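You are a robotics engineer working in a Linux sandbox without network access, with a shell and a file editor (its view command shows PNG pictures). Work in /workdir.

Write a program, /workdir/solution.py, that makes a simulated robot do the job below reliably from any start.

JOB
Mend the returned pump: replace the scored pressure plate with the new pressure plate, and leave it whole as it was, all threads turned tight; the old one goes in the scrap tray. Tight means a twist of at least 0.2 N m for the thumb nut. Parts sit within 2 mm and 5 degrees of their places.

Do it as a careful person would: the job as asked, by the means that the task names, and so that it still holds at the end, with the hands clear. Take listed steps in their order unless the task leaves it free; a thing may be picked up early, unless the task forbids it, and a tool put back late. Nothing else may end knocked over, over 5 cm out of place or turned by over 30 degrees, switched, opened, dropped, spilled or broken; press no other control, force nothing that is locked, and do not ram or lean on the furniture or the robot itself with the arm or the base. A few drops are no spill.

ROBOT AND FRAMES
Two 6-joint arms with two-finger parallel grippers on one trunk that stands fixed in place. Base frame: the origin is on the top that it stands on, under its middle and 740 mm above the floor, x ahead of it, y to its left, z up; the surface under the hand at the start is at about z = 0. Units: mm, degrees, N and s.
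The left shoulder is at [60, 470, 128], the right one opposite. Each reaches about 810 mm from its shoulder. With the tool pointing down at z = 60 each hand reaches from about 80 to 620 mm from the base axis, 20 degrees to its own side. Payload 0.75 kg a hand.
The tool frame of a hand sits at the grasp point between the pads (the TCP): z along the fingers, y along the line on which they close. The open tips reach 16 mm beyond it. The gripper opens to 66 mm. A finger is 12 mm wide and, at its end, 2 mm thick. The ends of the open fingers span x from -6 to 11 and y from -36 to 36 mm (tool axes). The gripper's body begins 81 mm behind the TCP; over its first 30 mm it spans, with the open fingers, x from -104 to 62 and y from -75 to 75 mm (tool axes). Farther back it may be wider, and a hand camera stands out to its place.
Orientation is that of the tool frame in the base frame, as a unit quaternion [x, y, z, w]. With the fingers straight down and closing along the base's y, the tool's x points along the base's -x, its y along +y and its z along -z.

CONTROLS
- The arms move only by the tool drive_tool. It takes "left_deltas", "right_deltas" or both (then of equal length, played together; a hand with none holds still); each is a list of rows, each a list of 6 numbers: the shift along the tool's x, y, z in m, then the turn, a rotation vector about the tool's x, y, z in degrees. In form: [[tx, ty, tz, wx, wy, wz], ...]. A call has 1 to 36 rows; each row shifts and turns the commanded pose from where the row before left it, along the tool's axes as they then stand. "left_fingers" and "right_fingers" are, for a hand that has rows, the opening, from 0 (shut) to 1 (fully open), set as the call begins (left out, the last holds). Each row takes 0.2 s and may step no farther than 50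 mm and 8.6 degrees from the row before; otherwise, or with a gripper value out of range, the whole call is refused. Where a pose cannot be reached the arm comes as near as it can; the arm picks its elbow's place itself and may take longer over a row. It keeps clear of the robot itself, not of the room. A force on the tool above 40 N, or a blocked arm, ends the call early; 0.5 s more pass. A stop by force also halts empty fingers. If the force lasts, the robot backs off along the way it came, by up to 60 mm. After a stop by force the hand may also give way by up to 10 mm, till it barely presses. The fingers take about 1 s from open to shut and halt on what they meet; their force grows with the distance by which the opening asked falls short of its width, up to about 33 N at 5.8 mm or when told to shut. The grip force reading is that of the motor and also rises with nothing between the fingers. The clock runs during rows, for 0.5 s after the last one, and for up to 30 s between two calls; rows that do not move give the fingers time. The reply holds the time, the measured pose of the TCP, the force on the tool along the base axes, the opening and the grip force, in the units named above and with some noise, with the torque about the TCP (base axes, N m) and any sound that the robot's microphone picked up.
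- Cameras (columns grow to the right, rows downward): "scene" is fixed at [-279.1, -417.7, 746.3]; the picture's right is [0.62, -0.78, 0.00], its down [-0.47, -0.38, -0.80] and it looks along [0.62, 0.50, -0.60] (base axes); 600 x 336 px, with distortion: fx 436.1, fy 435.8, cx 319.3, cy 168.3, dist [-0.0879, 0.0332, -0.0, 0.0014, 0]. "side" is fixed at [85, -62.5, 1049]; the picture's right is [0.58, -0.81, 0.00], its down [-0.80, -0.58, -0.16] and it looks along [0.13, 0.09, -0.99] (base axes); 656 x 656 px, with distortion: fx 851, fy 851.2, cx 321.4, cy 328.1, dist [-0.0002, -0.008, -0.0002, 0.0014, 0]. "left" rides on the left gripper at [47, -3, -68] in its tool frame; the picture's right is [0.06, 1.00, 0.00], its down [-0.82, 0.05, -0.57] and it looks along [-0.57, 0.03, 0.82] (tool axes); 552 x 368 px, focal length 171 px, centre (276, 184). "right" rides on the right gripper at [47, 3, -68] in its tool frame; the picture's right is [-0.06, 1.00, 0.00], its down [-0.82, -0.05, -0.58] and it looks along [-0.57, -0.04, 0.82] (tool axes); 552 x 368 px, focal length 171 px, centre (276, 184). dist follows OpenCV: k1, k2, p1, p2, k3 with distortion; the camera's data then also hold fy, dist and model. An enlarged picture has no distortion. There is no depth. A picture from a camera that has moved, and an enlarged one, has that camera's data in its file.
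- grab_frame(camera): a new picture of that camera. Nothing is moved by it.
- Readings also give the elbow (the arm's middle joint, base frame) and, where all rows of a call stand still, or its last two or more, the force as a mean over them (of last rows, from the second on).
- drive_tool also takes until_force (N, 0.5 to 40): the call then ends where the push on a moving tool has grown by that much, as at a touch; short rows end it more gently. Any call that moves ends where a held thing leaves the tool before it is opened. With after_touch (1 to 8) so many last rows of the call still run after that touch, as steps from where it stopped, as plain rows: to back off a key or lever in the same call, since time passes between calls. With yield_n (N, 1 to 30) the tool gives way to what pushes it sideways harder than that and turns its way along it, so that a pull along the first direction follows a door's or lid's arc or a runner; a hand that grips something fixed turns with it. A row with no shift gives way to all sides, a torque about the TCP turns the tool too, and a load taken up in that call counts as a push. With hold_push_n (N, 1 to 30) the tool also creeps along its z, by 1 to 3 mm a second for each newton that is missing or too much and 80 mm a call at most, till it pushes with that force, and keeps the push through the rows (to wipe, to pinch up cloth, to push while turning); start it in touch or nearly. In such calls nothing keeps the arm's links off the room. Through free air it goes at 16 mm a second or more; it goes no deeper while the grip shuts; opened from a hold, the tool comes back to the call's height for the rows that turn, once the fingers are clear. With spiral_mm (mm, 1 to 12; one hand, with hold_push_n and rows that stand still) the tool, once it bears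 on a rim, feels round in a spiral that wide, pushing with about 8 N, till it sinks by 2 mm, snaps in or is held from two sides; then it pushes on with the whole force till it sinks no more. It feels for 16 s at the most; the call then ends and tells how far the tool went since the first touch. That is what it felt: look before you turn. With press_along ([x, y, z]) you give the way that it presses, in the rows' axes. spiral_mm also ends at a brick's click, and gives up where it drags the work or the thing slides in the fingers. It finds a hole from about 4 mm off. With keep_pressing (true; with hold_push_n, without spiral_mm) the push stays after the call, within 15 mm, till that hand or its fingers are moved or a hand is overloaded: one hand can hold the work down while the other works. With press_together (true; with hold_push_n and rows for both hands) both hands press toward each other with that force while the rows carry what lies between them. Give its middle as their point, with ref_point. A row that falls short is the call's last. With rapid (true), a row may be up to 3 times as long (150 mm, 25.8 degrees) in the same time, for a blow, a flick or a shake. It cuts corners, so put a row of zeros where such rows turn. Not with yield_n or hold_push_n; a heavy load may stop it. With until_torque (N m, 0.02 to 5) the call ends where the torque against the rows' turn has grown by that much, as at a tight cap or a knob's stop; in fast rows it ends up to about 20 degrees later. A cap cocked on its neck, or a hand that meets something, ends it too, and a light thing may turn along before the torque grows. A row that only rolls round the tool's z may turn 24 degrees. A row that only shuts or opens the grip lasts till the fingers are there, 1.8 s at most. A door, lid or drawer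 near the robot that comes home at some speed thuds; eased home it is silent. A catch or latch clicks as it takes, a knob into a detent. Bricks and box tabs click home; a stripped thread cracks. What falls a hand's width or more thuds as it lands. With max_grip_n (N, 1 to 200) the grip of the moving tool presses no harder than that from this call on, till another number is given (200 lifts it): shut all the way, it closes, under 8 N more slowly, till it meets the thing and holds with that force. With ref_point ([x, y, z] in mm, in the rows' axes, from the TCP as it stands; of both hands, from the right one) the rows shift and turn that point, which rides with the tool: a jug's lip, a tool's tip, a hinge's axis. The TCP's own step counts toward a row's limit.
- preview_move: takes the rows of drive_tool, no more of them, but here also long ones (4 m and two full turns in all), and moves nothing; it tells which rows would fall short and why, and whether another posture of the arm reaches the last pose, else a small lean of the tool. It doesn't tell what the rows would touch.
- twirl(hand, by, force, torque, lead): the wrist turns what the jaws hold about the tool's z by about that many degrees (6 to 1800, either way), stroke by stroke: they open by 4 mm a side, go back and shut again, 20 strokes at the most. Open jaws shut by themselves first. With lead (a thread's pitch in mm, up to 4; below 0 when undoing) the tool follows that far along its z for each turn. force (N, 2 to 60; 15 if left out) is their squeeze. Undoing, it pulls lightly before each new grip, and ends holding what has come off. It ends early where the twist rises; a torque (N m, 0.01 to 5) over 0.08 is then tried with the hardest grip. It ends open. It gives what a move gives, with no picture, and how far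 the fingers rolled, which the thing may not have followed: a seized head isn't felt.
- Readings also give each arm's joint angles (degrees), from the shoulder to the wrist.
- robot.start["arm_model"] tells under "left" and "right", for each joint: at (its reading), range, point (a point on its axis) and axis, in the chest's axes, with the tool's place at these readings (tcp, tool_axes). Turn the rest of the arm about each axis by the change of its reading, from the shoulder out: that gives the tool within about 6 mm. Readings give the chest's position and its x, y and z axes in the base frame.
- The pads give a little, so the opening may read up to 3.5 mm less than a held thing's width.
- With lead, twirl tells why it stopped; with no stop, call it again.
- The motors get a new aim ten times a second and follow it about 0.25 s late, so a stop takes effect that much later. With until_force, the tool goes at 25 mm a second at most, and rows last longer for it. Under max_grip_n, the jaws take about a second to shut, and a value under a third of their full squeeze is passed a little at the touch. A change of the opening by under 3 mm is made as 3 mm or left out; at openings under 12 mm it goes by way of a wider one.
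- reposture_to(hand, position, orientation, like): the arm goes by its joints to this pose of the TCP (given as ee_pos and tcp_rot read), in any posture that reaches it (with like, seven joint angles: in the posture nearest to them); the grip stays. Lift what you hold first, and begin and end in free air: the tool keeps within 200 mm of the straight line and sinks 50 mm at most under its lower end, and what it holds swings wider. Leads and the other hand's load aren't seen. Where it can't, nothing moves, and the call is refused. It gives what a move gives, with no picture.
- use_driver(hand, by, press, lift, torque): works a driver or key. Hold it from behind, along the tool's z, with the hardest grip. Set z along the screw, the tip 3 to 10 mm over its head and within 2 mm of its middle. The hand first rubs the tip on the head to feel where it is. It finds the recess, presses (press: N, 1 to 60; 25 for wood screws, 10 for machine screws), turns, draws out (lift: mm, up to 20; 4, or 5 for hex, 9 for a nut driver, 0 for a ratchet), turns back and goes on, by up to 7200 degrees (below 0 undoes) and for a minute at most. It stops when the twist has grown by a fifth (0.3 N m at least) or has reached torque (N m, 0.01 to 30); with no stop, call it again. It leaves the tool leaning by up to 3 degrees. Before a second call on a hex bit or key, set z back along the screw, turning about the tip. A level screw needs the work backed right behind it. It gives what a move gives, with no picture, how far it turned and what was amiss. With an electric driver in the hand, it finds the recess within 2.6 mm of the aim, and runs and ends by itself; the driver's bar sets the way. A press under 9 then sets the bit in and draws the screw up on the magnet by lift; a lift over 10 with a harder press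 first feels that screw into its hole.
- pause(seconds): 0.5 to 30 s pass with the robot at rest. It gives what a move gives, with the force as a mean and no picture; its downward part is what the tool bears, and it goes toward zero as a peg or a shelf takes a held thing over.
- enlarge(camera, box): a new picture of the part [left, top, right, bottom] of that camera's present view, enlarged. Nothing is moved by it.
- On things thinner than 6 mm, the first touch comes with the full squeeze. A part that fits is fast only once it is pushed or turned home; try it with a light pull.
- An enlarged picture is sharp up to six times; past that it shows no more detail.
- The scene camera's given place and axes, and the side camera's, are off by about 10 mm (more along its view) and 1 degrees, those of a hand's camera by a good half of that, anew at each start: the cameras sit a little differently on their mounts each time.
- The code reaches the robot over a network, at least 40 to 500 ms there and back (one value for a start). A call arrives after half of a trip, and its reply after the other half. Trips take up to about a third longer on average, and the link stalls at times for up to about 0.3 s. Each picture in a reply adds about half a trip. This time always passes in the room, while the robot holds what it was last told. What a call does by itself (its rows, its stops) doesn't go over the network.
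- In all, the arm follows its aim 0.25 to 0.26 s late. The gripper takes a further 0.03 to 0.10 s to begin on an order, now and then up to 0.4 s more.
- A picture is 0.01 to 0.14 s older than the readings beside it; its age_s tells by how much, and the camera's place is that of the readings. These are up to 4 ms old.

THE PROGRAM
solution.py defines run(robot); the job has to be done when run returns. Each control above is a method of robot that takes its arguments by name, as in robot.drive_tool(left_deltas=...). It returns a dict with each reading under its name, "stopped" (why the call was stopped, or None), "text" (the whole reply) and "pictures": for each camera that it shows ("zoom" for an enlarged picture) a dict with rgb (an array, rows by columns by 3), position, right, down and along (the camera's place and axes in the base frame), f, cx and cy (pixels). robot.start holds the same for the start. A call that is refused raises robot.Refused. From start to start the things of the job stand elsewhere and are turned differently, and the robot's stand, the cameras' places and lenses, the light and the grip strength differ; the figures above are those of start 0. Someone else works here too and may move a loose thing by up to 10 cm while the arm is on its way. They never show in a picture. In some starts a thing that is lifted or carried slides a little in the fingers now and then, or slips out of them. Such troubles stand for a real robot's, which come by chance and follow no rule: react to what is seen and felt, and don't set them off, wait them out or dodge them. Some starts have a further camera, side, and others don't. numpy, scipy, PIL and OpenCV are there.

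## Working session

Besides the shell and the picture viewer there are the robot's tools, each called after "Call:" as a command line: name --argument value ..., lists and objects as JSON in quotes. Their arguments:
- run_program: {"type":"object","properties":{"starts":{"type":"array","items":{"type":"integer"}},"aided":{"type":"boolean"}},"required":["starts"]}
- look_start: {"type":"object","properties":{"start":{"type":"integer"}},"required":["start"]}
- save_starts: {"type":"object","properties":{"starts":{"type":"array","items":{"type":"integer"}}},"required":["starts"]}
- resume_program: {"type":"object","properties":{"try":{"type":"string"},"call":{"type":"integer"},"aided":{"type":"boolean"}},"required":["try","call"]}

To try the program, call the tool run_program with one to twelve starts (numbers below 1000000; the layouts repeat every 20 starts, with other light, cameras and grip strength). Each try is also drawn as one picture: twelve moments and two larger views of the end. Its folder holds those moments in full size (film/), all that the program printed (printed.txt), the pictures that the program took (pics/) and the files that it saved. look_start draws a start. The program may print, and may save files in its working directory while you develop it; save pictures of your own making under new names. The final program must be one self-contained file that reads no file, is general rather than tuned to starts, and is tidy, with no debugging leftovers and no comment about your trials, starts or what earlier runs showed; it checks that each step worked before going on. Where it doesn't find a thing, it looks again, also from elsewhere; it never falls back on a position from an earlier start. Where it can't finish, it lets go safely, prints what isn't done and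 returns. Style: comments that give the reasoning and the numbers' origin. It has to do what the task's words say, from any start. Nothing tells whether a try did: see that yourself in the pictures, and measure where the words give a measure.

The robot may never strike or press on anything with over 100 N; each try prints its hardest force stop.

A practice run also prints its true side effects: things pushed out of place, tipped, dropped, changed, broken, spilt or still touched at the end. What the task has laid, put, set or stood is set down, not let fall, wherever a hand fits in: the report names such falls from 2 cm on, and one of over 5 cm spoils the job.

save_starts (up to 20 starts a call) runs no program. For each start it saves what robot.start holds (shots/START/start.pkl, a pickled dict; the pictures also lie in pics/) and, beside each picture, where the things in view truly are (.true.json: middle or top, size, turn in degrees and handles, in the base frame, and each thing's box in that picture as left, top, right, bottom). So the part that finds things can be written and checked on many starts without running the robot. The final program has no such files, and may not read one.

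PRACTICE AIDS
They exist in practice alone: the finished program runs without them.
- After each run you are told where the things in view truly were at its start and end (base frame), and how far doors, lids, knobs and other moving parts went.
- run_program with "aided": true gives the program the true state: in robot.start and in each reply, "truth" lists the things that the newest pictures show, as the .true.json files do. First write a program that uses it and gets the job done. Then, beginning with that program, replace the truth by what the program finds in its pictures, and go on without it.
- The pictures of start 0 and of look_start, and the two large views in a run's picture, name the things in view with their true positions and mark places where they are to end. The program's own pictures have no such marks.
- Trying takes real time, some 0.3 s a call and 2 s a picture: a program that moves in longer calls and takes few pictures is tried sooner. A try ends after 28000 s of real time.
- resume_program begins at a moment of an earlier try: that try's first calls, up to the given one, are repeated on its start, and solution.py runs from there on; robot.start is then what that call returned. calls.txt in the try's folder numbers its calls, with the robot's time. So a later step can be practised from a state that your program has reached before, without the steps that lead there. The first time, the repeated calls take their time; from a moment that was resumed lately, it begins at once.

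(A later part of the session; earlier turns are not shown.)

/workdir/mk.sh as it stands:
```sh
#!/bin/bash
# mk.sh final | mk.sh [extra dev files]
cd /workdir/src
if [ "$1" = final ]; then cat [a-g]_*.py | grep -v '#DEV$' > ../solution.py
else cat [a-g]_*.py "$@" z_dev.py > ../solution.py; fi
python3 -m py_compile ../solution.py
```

```bash
cd /workdir && cat src/g_job.py
```

```text
# ---------------------------------------------------------------- the job

REACH = 550.0           # from the shoulder, with the fingers down and the elbow still bent
HIGH = 280.0            # at this height the fingers pass over everything on the bench
SEEN = 0.45             # this share of an outline tells a thing from chance edges
PITCH = 1.25            # of the M8 studs
THREAD = 8.0            # a nut rises this far from its seat until it is free
TIGHT = 0.32            # N m: the 0.2 asked for, the wrist's own friction and a margin


class Job:
    def __init__(self, robot):
        self.robot = robot
        self.arms = [Arm(robot, "left"), Arm(robot, "right")]
        self.arm = None             # the one at work; the other keeps out of its way
        self.bench = Bench()
        self.pump = None
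        self.nuts = [make_nut(1), make_nut(-1)]
        self.cover, self.ring, self.spring, self.tray = make_cover(), make_ring(), make_spring(), make_tray()
        self.old, self.new = make_plate("scored plate", burnt), make_plate("new plate", brass)
        self.stack = [self.old, self.spring, self.ring, self.cover] + self.nuts
        self.parts = self.stack + [self.new, self.tray]
        self.held = None
        self.grasp = None           # the held part's pose in the tool frame

    # -- the scene

    def seat(self, part):
        return self.pump @ part.seat

    def on_pump(self, part):
        return apart(part.pose, self.seat(part)) < 8 and part.pose[2, 3] > DECK - 5

    def posts(self):
        """The known things as upright posts."""
        base = self.arms[0].stand(self.arms[0].errors)
        groups = [(base, [(0, 0, 55, 0, 100), (0, 0, 35, 0, 900)]),     # the trunk's pole
                  (self.pump, BODY.solids + [(x, y, 30, 0, 12) for x in (-24, 24) for y in (-61, -20, 20, 61)])]
        groups += [(arm.shoulder, [(0, 0, 110, 0, -90), (0, 0, 70, 0, 50)]) for arm in self.arms]
        rim = [(x, y, 4, 0, TRAY_RIM) for x, y in TRAY.edges[:, :2]] + [(0, 0, 60, 0, TRAY_FLOOR)]
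        groups += [(part.pose, part.shape.solids or rim) for part in self.parts
                   if part.pose is not None and part is not self.held]
        return [(*apply(pose, (x, y, top))[:2], radius, pose[2, 3] + top)
                for pose, solids in groups for x, y, radius, _, top, *_ in solids]

    def in_front(self, part=None):
        """What may hide a part, or the pump."""
        others = [(self.held.shape, self.arm.pose @ self.grasp)] if self.held else []
        return others + [(other.shape, other.pose) for other in self.parts if other not in (part, self.held, self.tray)
                         and other.pose is not None and (part or other is not self.cover or not other.fitted)]

    def sight(self, guess=None, view=None):
        """Look at the pump, and set the arm's model by where it shows."""
        arm = self.arm
        shape = BODY + COVER.shifted(z=DECK) if self.cover.fitted else BODY
        box = [(x, s * y, z) for x in (-55, 55) for s in (1, -1) for y, z in ((92, 0), (70, STUD_TOP))]
        view, others = view or arm.look(apply(self.pump, box)), self.in_front()
        seen, share = fit([(view, shape)], self.pump, [2, 2, 2, 1, 1, 1], others, pivot=arm.pose)
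        if share < 0.65:
            guess = self.pump if guess is None else guess
            pivot = guess @ at(z=100)
            tilts = itertools.product((-4, 0, 4), repeat=3)
            slid = [slide(view, shape, pivot @ motion((0, 0, 0, *tilt)) @ at(z=-100), 25, others) for tilt in tilts]
            seen, share = best_of([(seen, share)] + [
                fit([(view, shape)], pose, [10, 10, 10, 3, 3, 3], others, (8, 5, 3, 2, 1.5), pivot)
                for pose in leading(slid, 8)])
        dlog('sight %.2f' % share, view.n, gap(arm.pose, self.pump @ inv(seen) @ arm.pose))  #DEV
        if share > 0.55:
            arm.learn(self.pump @ inv(seen) @ arm.pose)
        return share > 0.55

    def need_sight(self):
        if not self.sight():
            raise Trouble("the pump does not show clearly")

    def survey(self):
        """Find the pump, tie both arms to it, and map the bench."""
        looks = []
        for arm in self.arms:
            for x in (300, 160):
                arm.go(at(x, np.sign(arm.shoulder[1, 3]) * 170, HIGH) @ DOWN, straight=False)
                arm.calibrated = arm.calibrated or arm.find_camera()
                looks.append((arm, arm.joints, arm.look_round()))
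                self.bench.add(looks[-1][2])
        pose, share = best_of([self.spot_pump(view) for _, _, view in looks])
        if share < SEEN:
            raise Trouble("the pump was not found")
        self.pump = at(*pose[:2, 3], yaw=wrap(yaw_of(pose), 180))
        dlog('pump', vector(self.pump))  #DEV
        for part in self.stack:
            part.pose, part.fitted = self.seat(part), True
        for arm in sorted(self.arms, key=lambda arm: -apart(arm.shoulder, self.pump)):
            self.use(arm)
            looks += self.tie()
        self.bench.bare[:] = False
        for arm, joints, view in looks:
            view.camera = arm.pose_at(joints) @ arm.mount
            self.bench.add(view)
        for part in (self.tray, self.new):
            self.spot(part, [view for _, _, view in looks])
        known = [(self.pump, 105)] + [(part.pose, part.radius + 15) for part in (self.tray, self.new)]
        for pose, radius in known:
            if pose is not None:
                self.bench.bare |= self.bench.distance(*pose[:2, 3]) < radius
        self.bench.mapped = True
        dmap(self)  #DEV

    def spot_pump(self, view):
        """The closed pump's pose in a picture, by its cover."""
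        pose, share = self.cover.search(view, DECK, lambda pose: self.bench.surrounds(pose, 100))
        dlog('spot pump', view.n, round(share, 2), share and vector(pose))  #DEV
        return (pose @ at(z=-DECK), share) if share else (None, 0.0)

    def tie(self):
        """Look at the pump in several postures, so that the arm's joint offsets come apart."""
        arm, looks = self.arm, []
        way = (self.pump[:2, 3] - arm.shoulder[:2, 3]) / apart(self.pump, arm.shoulder)
        for short, z, yaw in ((0, 240, 0), (60, 230, 70), (20, 200, -70), (80, 260, 0), (0, 220, 35), (40, 220, -35)):
            radius = min(apart(self.pump, arm.shoulder), 580) - short
            if len(arm.sightings) < 3:
                arm.go(at(*(arm.shoulder[:2, 3] + radius * way), z, yaw) @ DOWN, straight=False)
                view = arm.look_round()
                guess = self.pump if arm.sightings else self.spot_pump(view)[0]
                if guess is not None:
                    self.sight(guess @ at(yaw=180 * (abs(wrap(yaw_of(guess) - yaw_of(self.pump))) > 90)), view)
                looks.append((arm, arm.joints, view))
        dlog('errors', arm.side, arm.errors)  #DEV
        if not arm.sightings:
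            raise Trouble("the %s hand's camera does not find the pump" % arm.side)
        return looks

    def spot(self, part, views):
        """Search pictures for a part that stands on the bench; tells whether it is there."""
        def allowed(pose):
            twins = [other for other in self.nuts if other not in (part, self.held)]
            return self.bench.surrounds(pose, part.radius) and all(apart(pose, nut.pose) > 15 for nut in twins)

        results = [part.search(view, 0, allowed) for view in views]
        dlog('spot', part.name, [(v.n, round(s, 2), s and vector(p)[[0, 1, 2, 5]].round().tolist()) for v, (p, s) in zip(views, results)])  #DEV
        pose, share = best_of(results)
        if share > SEEN:
            part.pose = at(*pose[:2, 3], yaw=yaw_of(pose))
        return share > SEEN

    def check(self, part, rises=(-3, 0, 3), tilt=1.0):
        """Look closely at a part where it should be; tells whether it is there."""
        view = self.arm.look(part.box(part.pose, 18))
        guesses = [at(z=rise) @ part.pose for rise in rises]
        pose, share = part.locate(view, guesses, 16, self.in_front(part), tilt)
        dlog('check', part.name, view.n, round(share, 2), share and gap(part.pose, pose), dtruth(self, part, pose))  #DEV
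        if share > SEEN:
            part.pose = pose
        return share > SEEN

    def seek(self, part):
        """Look for a part that is not where it was: first round that place, then all over the bench."""
        stations = [] if part.pose is None else [at(*part.pose[:2, 3], 200, yaw) for yaw in (0, 90, -90)]
        stations += [at(x, y, HIGH, yaw) for y in (150, -150) for x, yaw in ((300, 0), (160, 0), (180, 90), (180, -90))]
        stations += [at(x, y, HIGH) for y in (-330, 330) for x in (330, 200)]
        for station in stations:
            if not self.held:
                self.use(self.arm_for(station))
            if apart(station, self.arm.shoulder) < REACH + 30:
                self.travel(station @ DOWN, above=True)
                if self.spot(part, [self.arm.look_round()]):
                    return
        raise Trouble("the %s was not found" % part.name)

    # -- getting about

    def arm_for(self, place, toward=None):
        """An arm that reaches a place and, if there is a choice, the next one too."""
        def cost(arm):
            beyond = [max(0, apart(pose, arm.shoulder) - REACH) for pose in (place, place if toward is None else toward)]
            return beyond[0], beyond[1], arm is not self.arm
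        return min(self.arms, key=cost)

    def use(self, arm):
        if arm is not self.arm:
            self.retire()
            self.arm = arm
        return arm

    def retire(self):
        self.travel(at(230, np.sign(self.arm.shoulder[1, 3]) * 430, HIGH) @ DOWN)

    def bulk(self, opening):
        """Points of the hand and of what it holds, in the tool frame."""
        points = hand_points(opening)
        if self.held:
            foot = [circle(self.held.radius * share, 0, 24)[:, :3] for share in (0.2, 0.5, 0.75, 1)]
            points = np.vstack([points, apply(self.grasp, np.vstack(foot))])
        return points

    def travel(self, goal, above=False):
        """Up, across no higher than is safe, and (unless above) down to a pose."""
        arm, points = self.arm, self.bulk(self.arm.opening)
        self.bench.furnish(self.posts() + [(*self.pump[:2, 3], STUD_Y + 5, STUD_TOP)])
        for level in np.arange(0, HIGH + 30, 10):
            up, over = (arm.leaning(at(z=max(0, level - pose[2, 3])) @ pose) for pose in (arm.pose, goal))
            if all(self.bench.clears(apply(arm.pose_at(joints), points)) for joints in np.linspace(up, over, 40)):
                break
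        dlog('travel', arm.side, goal[:3, 3], round(yaw_of(goal @ DOWN)), 'level', level)  #DEV
        legs = [(arm.joints, up, 16, True), (up, over, 28, False)] + [(over, arm.leaning(goal), 14, True)] * (not above)
        path = [joints for leg in legs if abs(leg[1] - leg[0]).max() > 0.05 for joints in arm.route(*leg)]
        arm.play(path + path[-1:])

    def handiest(self, poses, opening):
        """Of some poses for the tool, the one that leaves it most room, and the cost of that one."""
        points, costs = self.bulk(opening), []
        straight = self.arm.yaw_for(poses[0], 0)
        for pose in poses:
            yaw = yaw_of(pose @ DOWN)
            # Yaw 0 keeps the bulky motor away from the trunk.
            costs.append(self.bench.crowding(apply(pose, points)) + abs(yaw) / 20 + 1e4 * (abs(wrap(yaw - straight)) > 155))
        return poses[int(np.argmin(costs))], min(costs)

    # -- taking and putting down

    def reach_for(self, part, toward):
        """Bring the open fingers round a part, following it if it has been moved."""
        opening = part.width + 14
        clear = at(z=part.height - part.grip + 16)
        for _ in range(5):
            if part.pose is None:
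                self.seek(part)
            arm, expected = self.use(self.arm_for(part.pose, toward)), part.pose
            self.bench.furnish(self.posts())
            if part in self.nuts and self.on_pump(part):
                goal = part.grasp(expected, arm.yaw_for(expected, 5 - ROLL_LIMIT))
            else:
                # Only from its side does the camera see both of the cover's ears.
                turns = range(0, 360, 180 if part is self.cover else 15)
                goal, _ = self.handiest([part.grasp(expected, yaw_of(expected) + turn) for turn in turns], opening)
            arm.fingers(opening)
            self.travel(clear @ goal)
            if self.on_pump(part):
                self.sight()
            if not self.check(part):
                self.seek(part)
            elif apart(part.pose, expected) < 10:
                yaw, expected = yaw_of(goal @ DOWN), part.pose
                arm.settle(at(z=-6) @ clear @ part.grasp(expected, yaw), 1.5, height=3)
                arm.go(at(z=2.5) @ part.grasp(expected, yaw), 6)
                if self.check(part) and apart(part.pose, expected) < 5 and arm.settle(part.grasp(part.pose, yaw), 0.7):
                    return
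        raise Trouble("the fingers did not get round the %s" % part.name)

    def take(self, part, toward):
        self.reach_for(part, toward)
        arm, rise = self.arm, 20
        if self.on_pump(part):
            if part in self.nuts:
                self.unscrew(part)
            rise = part.entry + 8 - part.pose[2, 3]
        arm.fingers(0)
        self.held, self.grasp, part.fitted = part, inv(arm.pose) @ part.pose, False
        self.need_grip()
        arm.go(at(z=rise) @ arm.pose, 5)
        self.measure()

    def gripping(self, part):
        """The pads give by up to 3.5 mm."""
        return -4 < self.arm.opening - part.width < 2

    def need_grip(self):
        if not self.gripping(self.held):
            raise Trouble("the %s is not in the fingers" % self.held.name)

    def measure(self):
        """See how the held part lies now: it can slide and swing between the pads."""
        arm, part = self.arm, self.held
        self.need_grip()
        view = arm.look(part.box(arm.pose @ self.grasp, 8))
        guesses = [arm.pose @ at(z=10) @ motion((0, 0, slip, 0, swing, 0)) @ at(z=-10) @ self.grasp
                   for slip in (-2, 0, 2, 4, 6) for swing in (-8, 0, 8)]
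        pose, share = part.locate(view, guesses, 6, tilt=3, tries=4)
        dlog('measure', part.name, view.n, round(share, 2), arm.opening, share and gap(arm.pose @ self.grasp, pose), share and vector(inv(arm.pose) @ pose @ DOWN), dtruth(self, part, pose))  #DEV
        if share > SEEN:
            self.grasp = inv(arm.pose) @ pose

    def holding_at(self, pose, rise=0.0):
        """The tool's pose that puts the held part at a pose, or above it."""
        return at(z=rise) @ pose @ inv(self.grasp)

    def let_go(self):
        arm, part = self.arm, self.held
        part.pose = arm.pose @ self.grasp
        arm.fingers(part.width + 12)
        self.held = None
        arm.go(at(z=part.height - part.grip + 18) @ arm.pose, 6)

    def set_down(self, place):
        """Lower the held part from just over a place till it stands, and let go."""
        self.measure()
        self.arm.settle(self.holding_at(place, 18), 3, height=3)
        self.arm.go(self.holding_at(place, 4), 6)
        if self.arm.lower(self.holding_at(place, -5)) > 10:
            self.bench.bare &= self.bench.distance(*place[:2, 3]) > self.held.radius
            raise Trouble("something lies under the %s" % self.held.name)
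        self.let_go()

    def park(self, arms):
        """Stand the held part on a free place near the pump that all these arms reach."""
        part, bench = self.held, self.bench
        bench.furnish(self.posts())
        spans = {arm: bench.distance(*arm.shoulder[:2, 3]) for arm in self.arms}
        cost = bench.distance(*self.pump[:2, 3]) / 10 + np.maximum(part.radius + 40 - bench.room, 0)
        for arm, span in spans.items():
            if arm in arms:
                cost += 1e4 * (span > REACH - 10) + np.maximum(abs(span - 360) - 100, 0) / 5
            else:
                cost += 20 * (span < REACH + part.radius + 40)     # leave room for handing over
        cost += 1e4 * (bench.room < part.radius + 12)
        choices = []
        for index in np.argsort(cost[::3, ::3], axis=None)[:80]:
            x, y, price = (grid[::3, ::3].flat[index] for grid in (bench.x, bench.y, cost))
            poses = [self.holding_at(at(x, y, 0, yaw)) for yaw in yaw_of(DOWN @ self.grasp) + np.arange(0, 360, 30)]
            goal, crowding = self.handiest(poses, part.width + 14)
            choices.append((goal @ self.grasp, -price - crowding))
        place, worth = best_of(choices)
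        dlog('park', part.name, vector(place), worth)  #DEV
        if worth < -1e4:
            raise Trouble("there is no room to put the %s down" % part.name)
        self.travel(self.holding_at(place, 22))
        self.set_down(place)

    def scrap(self):
        """Stand the held part in the middle of the tray."""
        part, tray = self.held, self.tray
        for _ in range(4):
            expected = tray.pose
            self.bench.furnish(self.posts())
            poses = [self.holding_at(at(*expected[:2, 3], TRAY_FLOOR, yaw)) for yaw in range(0, 360, 15)]
            place = self.handiest(poses, part.width + 14)[0] @ self.grasp
            self.travel(self.holding_at(place, 100))
            if not self.check(tray):
                self.seek(tray)
            elif apart(tray.pose, expected) < 10:
                break
        place[:2, 3] = tray.pose[:2, 3]
        self.arm.go(self.holding_at(place, 22), 12)
        self.set_down(place)
        self.arm.go(self.holding_at(place, 100), 16)
        if not (self.check(part) and self.check(tray) and apart(part.pose, tray.pose) < 45):
            raise Trouble("the %s is not in the tray" % part.name)

    # -- putting together

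    def insert(self, place):
        """Line the held part up over its place on the pump and lower it there."""
        arm, part = self.arm, self.held
        entry = part.entry - place[2, 3]
        self.travel(self.holding_at(place, entry + 14))
        for _ in range(4):
            self.need_sight()
            self.measure()
            arm.settle(self.holding_at(place, entry + 5), 1.5, self.grasp[:3, 3], 2)
            self.need_sight()
            self.measure()
            arm.settle(self.holding_at(place, entry + 2), 0.4, self.grasp[:3, 3])
            if arm.lower(self.holding_at(place, -2)) < 3.3:
                return
            arm.go(self.holding_at(place, entry + 8), 5)
        raise Trouble("the %s does not go home" % part.name)

    def sits(self, part):
        """Whether a part is seen on its seat, well within the 2 mm and 5 degrees allowed."""
        self.sight()
        part.fitted = False
        if self.check(part, (-3, 0, 3, 6), tilt=3):
            miss = inv(self.seat(part)) @ part.pose
            askew = abs(wrap(yaw_of(miss), 180)) if part.period == 180 else 0
            dlog('sits', part.name, vector(miss))  #DEV
            part.fitted = norm(miss[:3, 3]) < 1.4 and max(tilt_of(miss), askew) < 3.5
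        return part.fitted

    def refit(self):
        part = self.held
        if part in self.nuts:
            self.screw_on(part)
        else:
            self.bench.furnish(self.posts())
            turns = range(0, 360, part.period or 30)
            poses = [self.holding_at(self.seat(part) @ at(yaw=turn)) for turn in turns]
            self.insert(self.handiest(poses, part.width + 12)[0] @ self.grasp)
        self.let_go()
        if not self.sits(part):
            raise Trouble("the %s does not sit right" % part.name)

    # -- the nuts

    def stroke(self, nut, way, rise, **options):
        """Take a new grip on a nut that is rise mm over its seat, and turn it by the wrist's whole roll."""
        arm = self.arm
        if abs(arm.joints[5] + way * ROLL_LIMIT) > 20:
            arm.roll(-way * ROLL_LIMIT, nut.width + 9)
        nut.pose = at(z=rise) @ self.seat(nut)
        self.check(nut)  #DEV
        nut.pose = at(z=rise) @ self.seat(nut)  #DEV
        arm.settle(nut.grasp(nut.pose, yaw_of(arm.pose @ DOWN)), 0.9, height=1.3)
        stopped = arm.roll(way * ROLL_LIMIT, 0, **options)
        dlog('stroke', way, round(rise, 1), stopped, arm.joints[5], arm.opening, arm.twist, arm.force)  #DEV
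        if not self.gripping(nut):
            raise Trouble("the fingers missed the nut")
        return stopped

    def unscrew(self, nut):
        """Turn a nut till it follows a light pull."""
        arm, rise = self.arm, max(0, nut.pose[2, 3] - nut.seat[2, 3])
        for _ in range(12):
            self.stroke(nut, 1, rise)
            rise = min(THREAD, rise + PITCH * ROLL_LIMIT / 180)
            if rise > THREAD - 0.5:
                before, sag = arm.pose, arm.sag
                arm.go(at(z=7) @ before, 4)
                dlog('pull', arm.pose[2, 3] - before[2, 3], arm.force)  #DEV
                if arm.pose[2, 3] - before[2, 3] > 3.5:
                    nut.pose = arm.pose @ inv(before) @ at(z=rise) @ self.seat(nut)
                    return
                arm.relax(sag)
        raise Trouble("a nut does not come off")

    def screw_on(self, nut):
        arm = self.arm
        start = at(z=THREAD) @ self.seat(nut)
        yaw = arm.yaw_for(start, ROLL_LIMIT - 5) - yaw_of(self.holding_at(start) @ DOWN)
        self.insert(start @ at(yaw=yaw))
        self.measure()  #DEV
        sag = arm.sag
        arm.go(at(z=-1.5) @ arm.pose, 4)
        stopped = arm.roll(-ROLL_LIMIT, 0, 15, until_torque=0.15)
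        dlog('first', stopped, arm.joints[5], arm.twist, arm.force)  #DEV
        self.measure()  #DEV
        arm.relax(sag)
        self.held = None
        rise = THREAD
        for _ in range(10):
            rise = max(0, rise - PITCH * ROLL_LIMIT / 180)
            if self.stroke(nut, -1, rise, pace=23 if rise > 2 else 8, until_torque=0.12):
                break
        for _ in range(20):
            arm.drive([arm.aim - [0, 0, 0, 0, 0, 1.5]])
            dlog('tighten', arm.aim[5], arm.joints[5], arm.twist)  #DEV
            if abs(arm.twist) > TIGHT:
                break
        arm.relax(arm.sag)
        self.held, self.grasp = nut, inv(arm.pose) @ self.seat(nut)

    # -- the whole

    def bring(self, part, target):
        """Carry a part to the bench, the tray or its seat, from hand to hand over the bench if need be."""
        for _ in range(3):
            if target == "tray" and self.tray.pose is None:
                self.seek(self.tray)
            toward = {"bench": None, "tray": self.tray.pose, "pump": self.seat(part)}[target]
            if not self.held:
                self.take(part, toward)
            if target == "bench":
                return self.park([self.arm])
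            if self.arm_for(toward) is self.arm:
                return self.scrap() if target == "tray" else self.refit()
            self.park(self.arms)
        raise Trouble("the %s cannot be handed over" % part.name)

    def recover(self):
        """After trouble, note whether the part is still held and get clear."""
        arm = self.arm
        if self.held and not self.gripping(self.held):
            self.held.pose, self.held = arm.pose @ self.grasp, None
        if not self.held:
            arm.fingers(max(arm.opening + 10, 36))
        arm.go(at(z=25) @ arm.pose, 5)

    def persist(self, step, *details):
        for attempts_left in range(4, -1, -1):
            try:
                return step(*details)
            except (Trouble, self.robot.Refused):
                dlog('TROUBLE', _tb.format_exc()[-500:])  #DEV
                if not attempts_left:
                    raise
                self.recover()

    def plan(self):
        outer = self.nuts + [self.cover, self.ring, self.spring]
        return ([(part, "bench") for part in outer] + [(self.old, "tray"), (self.new, "pump")]
                + [(part, "pump") for part in outer[::-1]])


def run(robot):
    job = Job(robot)
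    job.survey()
    for part, target in job.plan():
        dlog('=====', part.name, target)  #DEV
        job.persist(job.bring, part, target)
    job.retire()
    print("The pump is mended.")
```

```bash
cd /workdir && cat src/z_dev.py src/x_survey.py; cat dev/lib.py dev/util.py dev/st.py
```

```text
# ================= development only
import pickle as _pk, time as _time, traceback as _tb, os as _os
np.set_printoptions(precision=1, suppress=True, linewidth=200)
cv2.setNumThreads(1)
_LOG = []
_N = [0, 0.0]
def dlog(*a):
    if _LOG: print('[%d %.0f]' % tuple(_N), *[round(float(x), 2) if isinstance(x, float) else x for x in a], file=_LOG[0], flush=True)
class _Proxy:
    def __init__(s, r): s._r = r; s.start = r.start; s.Refused = r.Refused; s.calls = []; s.truth = r.start.get('truth')
    def __getattr__(s, n):
        f = getattr(s._r, n)
        def g(**k):
            try: r = f(**k)
            except Exception as e:
                dlog('REFUSED', n, e); raise
            _N[0] += 1; _N[1] = r.get('t', _N[1])
            for p in r['pictures'].values(): p['n'] = _N[0]
            if r.get('truth'): s.truth = r['truth']
            s.calls.append((n, k, {a: b for a, b in r.items() if a != 'pictures'}))
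            extra = [l for l in r['text'].split('\n') if not l.startswith(('t:', 'left_', 'right_', 'chest', 'left joints', 'right joints', 'taken', 'stop')) and 'of its own' not in l]
            if extra or r['stopped']: dlog('  >>', n, {a: b for a, b in k.items() if 'deltas' not in a}, r['stopped'], extra)
            return r
        return g
_run, _vinit = run, View.__init__
_VIEWS = {}
def _vi(s, picture, *a):
    _vinit(s, picture, *a); s.n = picture.get('n', 0)
View.__init__ = _vi
_look = Arm.look
def _lk(s, *a, **k):
    v = _look(s, *a, **k); _VIEWS[v.n] = dict(camera=v.camera.copy(), pose=s.pose, opening=s.opening, joints=s.joints, mount=s.mount, white=s.white, side=s.side)
    if _JOB: j = _JOB[0]; _VIEWS[v.n].update(pump=j.pump, parts=[(p.pose, p.fitted) for p in j.parts], held=j.held and j.parts.index(j.held), grasp=j.grasp)
    return v
Arm.look = _lk
_JOB = []; _jinit = Job.__init__
def _ji(s, r): _jinit(s, r); _JOB[:] = [s]
Job.__init__ = _ji
_settle = Arm.settle
def _st(s, goal, within, point=(0, 0, TIP), *a, **k):
    n = _N[0]; e0 = gap(s.pose @ at(*point), goal @ at(*point)); r = _settle(s, goal, within, point, *a, **k)
    dlog('  settle', within, r, _N[0] - n, e0[:3], '->', gap(s.pose @ at(*point), goal @ at(*point))); return r
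Arm.settle = _st
def dtruth(job, part, pose):
    if not job.robot.truth or pose is None: return ''
    c = [t for t in job.robot.start['truth'] if t['name'] == 'pump cover']
    if not c: return ''
    p = apply(inv(job.pump) @ pose, (0, 0, part.height / 2))
    w = part.name.split(); ts = [t for t in job.robot.truth if w[0] in t['name'] and w[-1] in t['name'] and 'centre' in t]
    if not ts: return 'T:none'
    d = [p - np.array(t['centre']) + [*c[0]['centre'][:2], 0] for t in ts]; i = int(np.argmin(norm(d, axis=1)))
    return 'T:%s z%.0f y%.0f t%.0f' % (d[i], ts[i]['centre'][2], ts[i]['yaw'], ts[i]['tilt'])
def dmap(job, name='map.png'):
    b = job.bench; b.furnish(job.posts())
    im = np.dstack([b.bare * 120, np.clip(b.tight * 2, 0, 255), np.clip(b.tight, 0, 255)]).astype(np.uint8)[::-1, ::-1]
    cv2.imwrite(name, cv2.resize(im, None, fx=2, fy=2, interpolation=cv2.INTER_NEAREST))
def run(robot):
    _LOG.append(open('log.txt', 'w')); p = _Proxy(robot); t = _time.time()
    try: _run(p)
    except BaseException:
        dlog(_tb.format_exc()); print(_tb.format_exc()[-300:])
    finally:
        _pk.dump(dict(calls=p.calls, views=_VIEWS), open('calls.pkl', 'wb')); dlog('real', _time.time() - t, 'cpu', _time.process_time())
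Job.plan = lambda self: []
"""load solution pieces + run pictures"""
from util import *
import vis0
from vis0 import loadpic, bundle, overlay, circ, sil
import os
def load_src(*names):
    g={}
    for n in names: exec(compile(open('/workdir/src/'+n).read(),n,'exec'),g)
    return g
def runpics(run):
    d=pickle.load(open('/workdir/runs/%s/calls.pkl'%run,'rb'))
    ns=[i+1 for i,c in enumerate(d['calls']) if c[0]=='enlarge']
    fs=sorted(glob.glob('/workdir/runs/%s/pics/*_zoom.png'%run),key=lambda f:int(os.path.basename(f).split('_')[0]))
    fs=fs[len(fs)-len(ns):]
    out={}
    for n,f in zip(ns,fs):
        p=loadpic(f); p['file']=f; p['view']=d['views'].get(n); p['truth']=d['calls'][n-1][2].get('truth'); p['args']=d['calls'][n-1][1]; out[n]=p
    return out,d
import cv2, numpy as np, pickle, json, glob
np.set_printoptions(precision=3, suppress=True, linewidth=200)
def mont(ims, cols, name='/workdir/dev/m1.png', size=None, rgb=True):
    ims=[i['rgb'] if isinstance(i,dict) else i for i in ims]
    if size is None: size=(ims[0].shape[1],ims[0].shape[0])
    ims=[cv2.resize(i,size,interpolation=cv2.INTER_AREA) if (i.shape[1],i.shape[0])!=tuple(size) else i for i in ims]
    ims=[np.dstack([i]*3) if i.ndim==2 else i for i in ims]
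    while len(ims)%cols: ims.append(np.zeros_like(ims[0]))
    M=np.vstack([np.hstack(ims[i:i+cols]) for i in range(0,len(ims),cols)])
    cv2.imwrite(name,M[...,::-1] if rgb else M)
from lay import *
import sys
run,s,lo,hi=sys.argv[1],int(sys.argv[2]),int(sys.argv[3]),int(sys.argv[4])
d=pickle.load(open('/workdir/runs/%s/calls.pkl'%run,'rb')); a,b=arms(s)
a.read(d['calls'][0][2]); aim=a.chain(a.joints)[0]; q=a.joints.copy(); pj=a.joints.copy()
for i,(n,k,r) in enumerate(d['calls']):
    if n!='drive_tool' or 'left_deltas' not in k: continue
    for row in k['left_deltas']: aim=aim@motion(np.array(row)*[1000,1000,1000,1,1,1])
    a.read(r); q2=a.solve(aim)
    if lo<=i+1<=hi: print(i+1,len(k['left_deltas']),'daim',(q2-q).round(2),'dq',(a.joints-pj).round(2),'trail',(q2-a.joints).round(2),a.force.round(0))
    q=q2; pj=a.joints.copy()
```

```bash
cd /workdir && ./mk.sh x_survey.py && echo ok
```

```text
ok
```

Call:
run_program --starts '[0,1,2,3,4,5,6,7,8,9]' --aided true

```text
start 0: the program ran to its end; ended at 78 s after 34 calls; force stops 0; side effects: none; picture: runs/010_start0/film.png
truly, at the start (base frame, mm): new pressure plate middle [235.0, -118.0, 15.0], turned -7.0 degrees; pump cover middle [315.0, 100.0, 97.0], turned -90.0 degrees; thumb nut middle [315.0, 152.0, 115.0], turned -90.0 degrees; thumb nut middle [315.0, 48.0, 115.0], turned -90.0 degrees; scrap top [370.0, -190.0, 4.0], turned -90.0 degrees; leaflet middle [520.0, 170.0, 133.0], turned -92.0 degrees; scrap tray middle [370.0, -190.0, 14.0], turned -90.0 degrees
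truly, at the end (base frame, mm): new pressure plate middle [235.0, -118.0, 15.0], turned -7.0 degrees; pump cover middle [315.0, 100.0, 97.0], turned -90.0 degrees; thumb nut middle [315.0, 152.0, 115.0], turned -90.0 degrees; thumb nut middle [315.0, 48.0, 115.0], turned -90.0 degrees; scrap top [370.0, -190.0, 4.0], turned -90.0 degrees; scrap tray middle [370.0, -190.0, 14.0], turned -90.0 degrees; low stacking crate middle [660.0, -390.0, 55.0], turned -91.0 degrees
The pump is mended.

start 1: the program ran to its end; ended at 99 s after 34 calls; force stops 0; side effects: none; picture: runs/010_start1/film.png
truly, at the start (base frame, mm): new pressure plate middle [144.0, -186.0, 15.0], turned -94.0 degrees; pump cover middle [315.0, 50.0, 97.0], turned -90.0 degrees; thumb nut middle [315.0, 102.0, 115.0], turned -90.0 degrees; thumb nut middle [315.0, -2.0, 115.0], turned -90.0 degrees; scrap top [370.0, -240.0, 4.0], turned -90.0 degrees; scrap tray middle [370.0, -240.0, 14.0], turned -90.0 degrees; leaflet middle [550.0, 62.0, 133.0], turned -99.0 degrees
truly, at the end (base frame, mm): new pressure plate middle [144.0, -186.0, 15.0], turned -94.0 degrees; pump cover middle [315.0, 50.0, 97.0], turned -90.0 degrees; thumb nut middle [315.0, 102.0, 115.0], turned -90.0 degrees; thumb nut middle [315.0, -2.0, 115.0], turned -90.0 degrees; scrap top [370.0, -240.0, 4.0], turned -90.0 degrees; scrap tray middle [370.0, -240.0, 14.0], turned -90.0 degrees; low stacking crate middle [660.0, -440.0, 55.0], turned -91.0 degrees
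The pump is mended.

start 2: the program ran to its end; ended at 81 s after 34 calls; force stops 0; side effects: none; picture: runs/010_start2/film.png
truly, at the start (base frame, mm): new pressure plate middle [188.0, -16.0, 15.0], turned 76.0 degrees; pump cover middle [315.0, 100.0, 97.0], turned -90.0 degrees; thumb nut middle [315.0, 152.0, 115.0], turned -90.0 degrees; thumb nut middle [315.0, 48.0, 115.0], turned -90.0 degrees; scrap top [370.0, -190.0, 4.0], turned -90.0 degrees; scrap tray middle [370.0, -190.0, 14.0], turned -90.0 degrees; leaflet middle [562.0, 173.0, 133.0], turned -93.0 degrees
truly, at the end (base frame, mm): new pressure plate middle [188.0, -16.0, 15.0], turned 76.0 degrees; pump cover middle [315.0, 100.0, 97.0], turned -90.0 degrees; thumb nut middle [315.0, 152.0, 115.0], turned -90.0 degrees; thumb nut middle [315.0, 48.0, 115.0], turned -90.0 degrees; scrap top [370.0, -190.0, 4.0], turned -90.0 degrees; scrap tray middle [370.0, -190.0, 14.0], turned -90.0 degrees; low stacking crate middle [660.0, -390.0, 55.0], turned -91.0 degrees
The pump is mended.

start 3: the program ran to its end; ended at 78 s after 33 calls; force stops 0; side effects: none; picture: runs/010_start3/film.png
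truly, at the start (base frame, mm): new pressure plate middle [158.0, 26.0, 15.0], turned -27.0 degrees; pump cover middle [315.0, 50.0, 97.0], turned -90.0 degrees; thumb nut middle [315.0, 102.0, 115.0], turned -90.0 degrees; thumb nut middle [315.0, -2.0, 115.0], turned -90.0 degrees; scrap top [370.0, -240.0, 4.0], turned -90.0 degrees; scrap tray middle [370.0, -240.0, 14.0], turned -90.0 degrees; leaflet middle [520.0, 116.0, 133.0], turned -75.0 degrees
truly, at the end (base frame, mm): new pressure plate middle [158.0, 26.0, 15.0], turned -27.0 degrees; pump cover middle [315.0, 50.0, 97.0], turned -90.0 degrees; thumb nut middle [315.0, 102.0, 115.0], turned -90.0 degrees; thumb nut middle [315.0, -2.0, 115.0], turned -90.0 degrees; scrap top [370.0, -240.0, 4.0], turned -90.0 degrees; scrap tray middle [370.0, -240.0, 14.0], turned -90.0 degrees
The pump is mended.

start 4: the program ran to its end; ended at 88 s after 34 calls; force stops 0; side effects: none; picture: runs/010_start4/film.png
truly, at the start (base frame, mm): new pressure plate middle [127.0, 76.0, 15.0], turned 106.0 degrees; pump cover middle [315.0, 150.0, 97.0], turned -90.0 degrees; thumb nut middle [315.0, 202.0, 115.0], turned -90.0 degrees; thumb nut middle [315.0, 98.0, 115.0], turned -90.0 degrees; scrap top [370.0, -140.0, 4.0], turned -90.0 degrees; leaflet middle [509.0, 197.0, 133.0], turned -88.0 degrees
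truly, at the end (base frame, mm): new pressure plate middle [127.0, 76.0, 15.0], turned 106.0 degrees; pump cover middle [315.0, 150.0, 97.0], turned -90.0 degrees; thumb nut middle [315.0, 202.0, 115.0], turned -90.0 degrees; thumb nut middle [315.0, 98.0, 115.0], turned -90.0 degrees; scrap top [370.0, -140.0, 4.0], turned -90.0 degrees; scrap tray middle [370.0, -140.0, 14.0], turned -90.0 degrees; leaflet middle [509.0, 197.0, 133.0], turned -88.0 degrees
The pump is mended.

start 5: the program ran to its end; ended at 86 s after 34 calls; force stops 0; side effects: none; picture: runs/010_start5/film.png
truly, at the start (base frame, mm): new pressure plate middle [304.0, -46.0, 15.0], turned 115.0 degrees; pump cover middle [215.0, 100.0, 97.0], turned -90.0 degrees; thumb nut middle [215.0, 152.0, 115.0], turned -90.0 degrees; thumb nut middle [215.0, 48.0, 115.0], turned -90.0 degrees; scrap top [152.0, -121.0, 4.0], turned -7.0 degrees; leaflet middle [488.0, 76.0, 133.0], turned -97.0 degrees; scrap tray middle [152.0, -121.0, 14.0], turned -7.0 degrees
truly, at the end (base frame, mm): new pressure plate middle [304.0, -46.0, 15.0], turned 115.0 degrees; pump cover middle [215.0, 100.0, 97.0], turned -90.0 degrees; thumb nut middle [215.0, 152.0, 115.0], turned -90.0 degrees; thumb nut middle [215.0, 48.0, 115.0], turned -90.0 degrees; scrap top [152.0, -121.0, 4.0], turned -7.0 degrees; low stacking crate middle [560.0, -390.0, 55.0], turned -91.0 degrees; scrap tray middle [152.0, -121.0, 14.0], turned -7.0 degrees
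The pump is mended.

start 6: the program ran to its end; ended at 80 s after 34 calls; force stops 0; side effects: none; picture: runs/010_start6/film.png
truly, at the start (base frame, mm): new pressure plate middle [261.0, -124.0, 15.0], turned -8.0 degrees; pump cover middle [165.0, 0.0, 97.0], turned -90.0 degrees; thumb nut middle [165.0, 52.0, 115.0], turned -90.0 degrees; thumb nut middle [165.0, -52.0, 115.0], turned -90.0 degrees; scrap top [220.0, -290.0, 4.0], turned -90.0 degrees; leaflet middle [480.0, -58.0, 133.0], turned -105.0 degrees; scrap tray middle [220.0, -290.0, 14.0], turned -90.0 degrees; low stacking crate middle [510.0, -490.0, 55.0], turned -91.0 degrees
truly, at the end (base frame, mm): new pressure plate middle [261.0, -124.0, 15.0], turned -8.0 degrees; pump cover middle [165.0, 0.0, 97.0], turned -90.0 degrees; thumb nut middle [165.0, 52.0, 115.0], turned -90.0 degrees; thumb nut middle [165.0, -52.0, 115.0], turned -90.0 degrees; scrap top [220.0, -290.0, 4.0], turned -90.0 degrees; scrap tray middle [220.0, -290.0, 14.0], turned -90.0 degrees; low stacking crate middle [510.0, -490.0, 55.0], turned -91.0 degrees; low stacking crate middle [510.0, 490.0, 55.0], turned -90.0 degrees
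The pump is mended.

start 7: the program ran to its end; ended at 86 s after 34 calls; force stops 0; side effects: none; picture: runs/010_start7/film.png
truly, at the start (base frame, mm): new pressure plate middle [178.0, -71.0, 15.0], turned -33.0 degrees; pump cover middle [265.0, 100.0, 97.0], turned -90.0 degrees; thumb nut middle [265.0, 152.0, 115.0], turned -90.0 degrees; thumb nut middle [265.0, 48.0, 115.0], turned -90.0 degrees; scrap top [320.0, -190.0, 4.0], turned -90.0 degrees; leaflet middle [472.0, 147.0, 133.0], turned -75.0 degrees; scrap tray middle [320.0, -190.0, 14.0], turned -90.0 degrees
truly, at the end (base frame, mm): new pressure plate middle [178.0, -71.0, 15.0], turned -33.0 degrees; pump cover middle [265.0, 100.0, 97.0], turned -90.0 degrees; thumb nut middle [265.0, 152.0, 115.0], turned -90.0 degrees; thumb nut middle [265.0, 48.0, 115.0], turned -90.0 degrees; scrap top [320.0, -190.0, 4.0], turned -90.0 degrees; low stacking crate middle [610.0, -390.0, 55.0], turned -91.0 degrees; scrap tray middle [320.0, -190.0, 14.0], turned -90.0 degrees; leaflet middle [472.0, 147.0, 133.0], turned -75.0 degrees
The pump is mended.

start 8: the program ran to its end; ended at 86 s after 34 calls; force stops 0; side effects: none; picture: runs/010_start8/film.png
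truly, at the start (base frame, mm): new pressure plate middle [119.0, 120.0, 15.0], turned 159.0 degrees; pump cover middle [265.0, 150.0, 97.0], turned -90.0 degrees; thumb nut middle [265.0, 202.0, 115.0], turned -90.0 degrees; thumb nut middle [265.0, 98.0, 115.0], turned -90.0 degrees; scrap top [273.0, -62.0, 4.0], turned -70.0 degrees; leaflet middle [562.0, 111.0, 133.0], turned -100.0 degrees; low stacking crate middle [610.0, 640.0, 55.0], turned -90.0 degrees; low stacking crate middle [610.0, -340.0, 55.0], turned -91.0 degrees
truly, at the end (base frame, mm): new pressure plate middle [119.0, 120.0, 15.0], turned 159.0 degrees; pump cover middle [265.0, 150.0, 97.0], turned -90.0 degrees; thumb nut middle [265.0, 202.0, 115.0], turned -90.0 degrees; thumb nut middle [265.0, 98.0, 115.0], turned -90.0 degrees; scrap top [273.0, -62.0, 4.0], turned -70.0 degrees; low stacking crate middle [610.0, -340.0, 55.0], turned -91.0 degrees
The pump is mended.

start 9: the program ran to its end; ended at 82 s after 34 calls; force stops 0; side effects: none; picture: runs/010_start9/film.png
truly, at the start (base frame, mm): new pressure plate middle [98.0, 124.0, 15.0], turned 119.0 degrees; pump cover middle [315.0, 150.0, 97.0], turned -90.0 degrees; thumb nut middle [315.0, 202.0, 115.0], turned -90.0 degrees; thumb nut middle [315.0, 98.0, 115.0], turned -90.0 degrees; scrap top [370.0, -140.0, 4.0], turned -90.0 degrees
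truly, at the end (base frame, mm): new pressure plate middle [98.0, 124.0, 15.0], turned 119.0 degrees; pump cover middle [315.0, 150.0, 97.0], turned -90.0 degrees; thumb nut middle [315.0, 202.0, 115.0], turned -90.0 degrees; thumb nut middle [315.0, 98.0, 115.0], turned -90.0 degrees; scrap top [370.0, -140.0, 4.0], turned -90.0 degrees
The pump is mended.
```

```bash
cd /workdir && cut -c1-260 runs/010_start0/log.txt; for s in 1 2 3 4 5 6 7 8 9; do echo == $s; grep -E "sight|spot (new|scrap)|camera|Trace|real" runs/010_start$s/log.txt | cut -c1-330 | sed -e 's/sight \([0-9.]*\).*/s \1/' | tr '\n' ' ' | sed -e 's/\[[0-9]* [0-9]*\] //g' -e 's/spot/\n  spot/g' -e 's/\.0\b//g'; echo; done
```

```text
[6 4] camera left 0.96 [10.7 -0.2 -8.4  0.5 -0.3  0.4]
[15 12] camera right 0.98 [-2.6  0.2 -2.5  0.   0.  -0.6]
[18 15] spot pump 7 0.53 [332.5  85.7  64.5   0.   -3.3  -3.4]
[18 15] spot pump 9 0.74 [328.5  81.3  79.4  -1.4  -3.6 -14.3]
[18 15] spot pump 16 0.28 [302.8   9.1  69.   -1.4  -0.1  28.2]
[18 15] spot pump 18 0.27 [ 214.2 -139.    57.    -0.    -0.2   35.6]
[18 15] pump [332.5  79.3   0.    0.    0.  -14.2]
[18 15] travel left [230. 430. 280.] 0 level 0.0
[21 26] spot pump 21 0.54 [331.8  93.4  55.4  -2.3  -4.2   9.7]
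[21 26] sight 0.62 21 [  0.4 -21.3   6.    4.2   4.1 -17. ]
[23 32] sight 0.79 23 [-0.1  6.4  0.7  0.4  1.4  0.2]
[25 40] sight 0.85 25 [ 0.1  0.7 -0.6 -0.2 -0.8  0.1]
[25 40] errors right [ -0.3  -0.1  -0.6   4.8  -0.6   3.1  11.2 -14.3   0.4 -15.4]
[25 40] travel right [ 230. -430.  280.] 0 level 0.0
[29 55] spot pump 29 0.56 [323.8  84.1  64.1  -1.1  -0.8   1.7]
[29 55] sight 0.66 29 [ 14.9 -12.    1.8   1.6   3.9 -15.5]
[31 61] sight 0.80 31 [ 6.5 -2.2  1.  -0.2  0.2 -0.1]
[33 68] sight 0.83 33 [-1.   0.  -1.7 -0.2 -0.1  0. ]
[33 68] errors left [  0.2   0.2  -0.2   2.8   3.2  -1.1  24.7   1.6   1.7 -13.6]
[33 68] spot scrap tray [(7, 0.0, 0.0), (9, 0.0, 0.0), (16, 0.87, [318.0, -217.0, -3.0, 76.0]), (18, 0.84, [294.0, -210.0, 20.0, 165.0]), (21, 0.0, 0.0), (23, 0.0, 0.0), (25, 0.0, 0.0), (29, 0.0, 0.0), (31, 0.0, 0.0), (33, 0.0, 0.0)]
[33 68] spot new plate [(7, 0.25, [320.0, -41.0, -9.0, 21.0]), (9, 0.77, [201.0, -118.0, -4.0, 68.0]), (16, 0.91, [204.0, -112.0, -4.0, 68.0]), (18, 0.82, [202.0, -114.0, 2.0, 68.0]), (21, 0.28, [395.0, 196.0, -9.0, -40.0]), (23, 0.46, [458.0, 211.0, -10.0, -6
[33 68] travel left [230. 430. 280.] 0 level 0.0
[34 78] real 94.87 cpu 11.02
== 1
camera left 0.97 [-0.9  1.8  5.   0.5  0.2 -0.2] camera right 0.94 [ 0.8  6.  -0.5 -0.6 -0.2  0.2] s 0.60 s 0.75 s 0.76 s 0.67 s 0.71 s 0.85 
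  spot scrap tray [(7, 0.54, [283, -179, -7, -107]), (9, 0, 0), (16, 0.81, [283, -241, -2, -111]), (18, 0.93, [286, -243, -5, -112]), (21, 0, 0), (23, 0, 0), (25, 0, 0), (29, 0.95, [278, -208, -11, -112]), (31, 0, 0), (33, 0, 0)] 
  spot new plate [(7, 0, 0), (9, 0.47, [97, -60, -10, 56]), (16, 0.26, [373, 65, -10, -48]), (18, 0.9, [93, -109, -6, -25]), (21, 0.27, [405, 121, -8, -4]), (23, 0.25, [486, 102, -4, -81]), (25, 0, 0), (29, 0.29, [326, -13, -14, 47]), (31, 0.26, [307, 102, -6, 3 real 107.35 cpu 10.62 
== 2
camera left 0.94 [ 0.8  0.7 -3.7  0.2 -0.1 -0. ] camera right 0.96 [ 6.5  1.7 -4.5 -0.4  0.6 -0.5] s 0.67 s 0.72 s 0.79 s 0.65 s 0.74 s 0.78 
  spot scrap tray [(7, 0.45, [271, -180, 1, 174]), (9, 0, 0), (16, 0.86, [272, -212, -4, 74]), (18, 0.95, [274, -213, -4, -107]), (21, 0, 0), (23, 0, 0), (25, 0, 0), (29, 0.59, [272, -196, -6, -102]), (31, 0, 0), (33, 0, 0)] 
  spot new plate [(7, 0, 0), (9, 0.86, [143, 9, -4, -31]), (16, 0.43, [145, 7, -7, 3]), (18, 0.84, [147, 9, -2, -31]), (21, 0.27, [384, 180, -8, -49]), (23, 0.88, [145, 7, -3, -31]), (25, 0.81, [143, 7, -1, -31]), (29, 0.28, [368, 162, -9, -73]), (31, 0.3, [315, real 89.29 cpu 11.38 
== 3
camera left 0.91 [-0.7  0.1 10.2  0.3 -0.2 -0. ] camera right 0.97 [ 1.7 -4.3  3.4 -0.   0.2  0.2] s 0.66 s 0.72 s 0.74 s 0.60 s 0.62 s 0.66 
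  spot scrap tray [(7, 0.57, [355, -225, -10, 90]), (9, 0, 0), (16, 0.91, [371, -247, -4, 92]), (18, 0.93, [370, -246, -2, 93]), (21, 0, 0), (23, 0, 0), (25, 0.79, [368, -228, -4, -87]), (28, 0.71, [365, -227, -8, 95]), (30, 0, 0), (32, 0.78, [367, -226, -4, 95. 
  spot new plate [(7, 0, 0), (9, 0.81, [142, 8, -6, 65]), (16, 0.28, [327, 70, -14, -21]), (18, 0.88, [145, 10, -2, 65]), (21, 0.28, [347, 132, -10, -49]), (23, 0.89, [143, 11, -3, 65]), (25, 0.91, [142, 10, -2, 65]), (28, 0.25, [343, 130, -12, -47]), (30, 0.8, [1 real 97.72 cpu 10.7 
== 4
camera left 0.93 [0.8 1.9 5.4 0.5 0.2 0.1] camera right 0.93 [ 0.5 -7.1  8.2 -0.1  0.8 -0.1] s 0.68 s 0.71 s 0.72 s 0.65 s 0.67 s 0.64 
  spot scrap tray [(7, 0.92, [341, -141, -4, 87]), (9, 0, 0), (16, 0.92, [346, -157, -9, 86]), (18, 0.89, [347, -155, -8, 86]), (21, 0, 0), (23, 0.64, [338, -148, 1, 176]), (25, 0.67, [341, -138, 2, 88]), (29, 0.67, [325, -134, -10, -4]), (31, 0, 0), (33, 0.74, [3 
  spot new plate [(7, 0, 0), (9, 0.86, [112, 74, -5, 12]), (16, 0, 0), (18, 0.78, [115, 77, -2, 12]), (21, 0.29, [376, 269, -9, -26]), (23, 0.83, [115, 76, -4, 12]), (25, 0.86, [114, 76, -3, 12]), (29, 0.26, [338, 70, -11, 66]), (31, 0, 0), (33, 0.85, [113, 75 real 104.24 cpu 10.65 
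== 5
camera left 0.91 [-4.  -4.3 -0.8  0.4 -0.6 -0.3] camera right 0.94 [ 7.1 -2.9 -4.7  0.4 -0.2  0. ] s 0.63 s 0.71 s 0.67 s 0.71 s 0.72 s 0.71 
  spot scrap tray [(7, 0, 0), (9, 0.51, [146, -93, 8, -98]), (16, 0.74, [146, -117, -7, 170]), (18, 0.91, [140, -114, -4, 170]), (21, 0, 0), (23, 0, 0), (25, 0.72, [148, -97, -10, 170]), (29, 0.65, [145, -100, -8, 171]), (31, 0, 0), (33, 0.82, [148, -113, -7, 79 
  spot new plate [(7, 0.87, [298, -47, -3, 22]), (9, 0, 0), (16, 0.84, [297, -47, -3, 21]), (18, 0.61, [297, -46, -2, -69]), (21, 0.26, [259, 197, -6, -6]), (23, 0.77, [301, -48, -2, 22]), (25, 0.75, [301, -49, -4, 21]), (29, 0.82, [299, -47, -2, 22]), (31, 0, 0 real 100.96 cpu 10.3 
== 6
camera left 0.89 [-0.9  5.   0.  -0.  -0.1 -0.4] camera right 0.88 [ 4.3  3.6 -4.2 -0.6 -0.1 -0.2] s 0.61 s 0.67 s 0.66 s 0.60 s 0.66 s 0.63 
  spot scrap tray [(7, 0, 0), (9, 0, 0), (16, 0.95, [233, -288, 4, 89]), (18, 0.85, [232, -289, -0, 89]), (21, 0.93, [236, -277, -2, 89]), (23, 0, 0), (25, 0.85, [236, -273, -5, 89]), (29, 0.87, [234, -274, -2, 89]), (31, 0, 0), (33, 0.82, [236, -273, -7, 89]) 
  spot new plate [(7, 0.41, [279, -129, -10, -8]), (9, 0.63, [280, -129, -6, 10]), (16, 0.87, [278, -126, -3, 81]), (18, 0.76, [279, -126, -3, 81]), (21, 0.26, [205, 83, -7, 0]), (23, 0.8, [280, -126, -1, 81]), (25, 0.75, [280, -126, -2, 80]), (29, 0.76, [279, -124. real 94.76 cpu 10.85 
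== 7
camera left 0.85 [  8.   -0.8 -10.3   0.1   0.3   0.1] camera right 0.95 [ 5.1 -2.7  6.5 -0.8  0.   0.2] s 0.65 s 0.78 s 0.82 s 0.60 s 0.64 s 0.67 
  spot scrap tray [(7, 0, 0), (9, 0, 0), (16, 0.89, [230, -190, -7, 76]), (18, 0.93, [231, -189, -5, 76]), (21, 0, 0), (23, 0, 0), (25, 0, 0), (29, 0.42, [214, -162, -2, -113]), (31, 0, 0), (33, 0, 0)] 
  spot new plate [(7, 0, 0), (9, 0.72, [116, -37, -2, 43]), (16, 0.92, [119, -37, -5, 43]), (18, 0.86, [120, -37, -5, 43]), (21, 0.32, [120, -38, -6, -7]), (23, 0.87, [118, -38, -4, 43]), (25, 0.77, [116, -39, -3, 43]), (29, 0.88, [115, -40, -4, 43]), (31, 0.24, [ real 106.11 cpu 10.85 
== 8
camera left 0.96 [ 4.8 -4.2 -5.1  0.8 -0.1 -0.1] camera right 0.98 [ 5.3 -0.1 -4.6 -0.2 -0.3 -0.3] s 0.69 s 0.78 s 0.75 s 0.71 s 0.71 s 0.69 
  spot scrap tray [(7, 0.75, [259, -38, -8, 17]), (9, 0.9, [265, -55, -7, 107]), (16, 0.94, [263, -52, -1, 107]), (18, 0.77, [267, -50, -8, 106]), (21, 0.74, [260, -47, -4, 107]), (23, 0.95, [262, -51, 0, 107]), (25, 0.95, [262, -52, -3, 108]), (29, 0.5, [255, -41 
  spot new plate [(7, 0.4, [268, 152, 2, -82]), (9, 0.92, [115, 136, -4, 67]), (16, 0, 0), (18, 0.91, [117, 140, -5, 67]), (21, 0.3, [323, 292, -7, -38]), (23, 0.89, [116, 138, -4, 67]), (25, 0.9, [115, 137, -2, 67]), (29, 0, 0), (31, 0.93, [113, 136, -2, 67]) real 88.69 cpu 10.95 
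== 9
camera left 0.92 [-1.7  0.3 -7.6  0.6  0.3 -0.4] camera right 0.9 [-4.3  2.6 -9.3  0.1 -0.8  0.2] s 0.61 s 0.70 s 0.65 s 0.58 s 0.60 s 0.67 
  spot scrap tray [(7, 0.86, [404, -107, -6, 96]), (9, 0, 0), (16, 0.91, [404, -106, -7, 95]), (18, 0.88, [405, -101, -6, 95]), (21, 0.86, [408, -95, -8, 5]), (23, 0.34, [401, -98, -0, -178]), (25, 0.84, [406, -93, -3, 96]), (29, 0.37, [400, -83, -5, 99]), (31, 0. 
  spot new plate [(7, 0, 0), (9, 0.88, [112, 136, -2, 34]), (16, 0, 0), (18, 0, 0), (21, 0.24, [383, 324, -2, -36]), (23, 0.8, [111, 135, -4, 34]), (25, 0.26, [114, 136, -8, 85]), (29, 0.25, [351, 247, -11, -35]), (31, 0, 0), (33, 0.88, [112, 135, -2, 34])] real 94.84 cpu 10.52 
```

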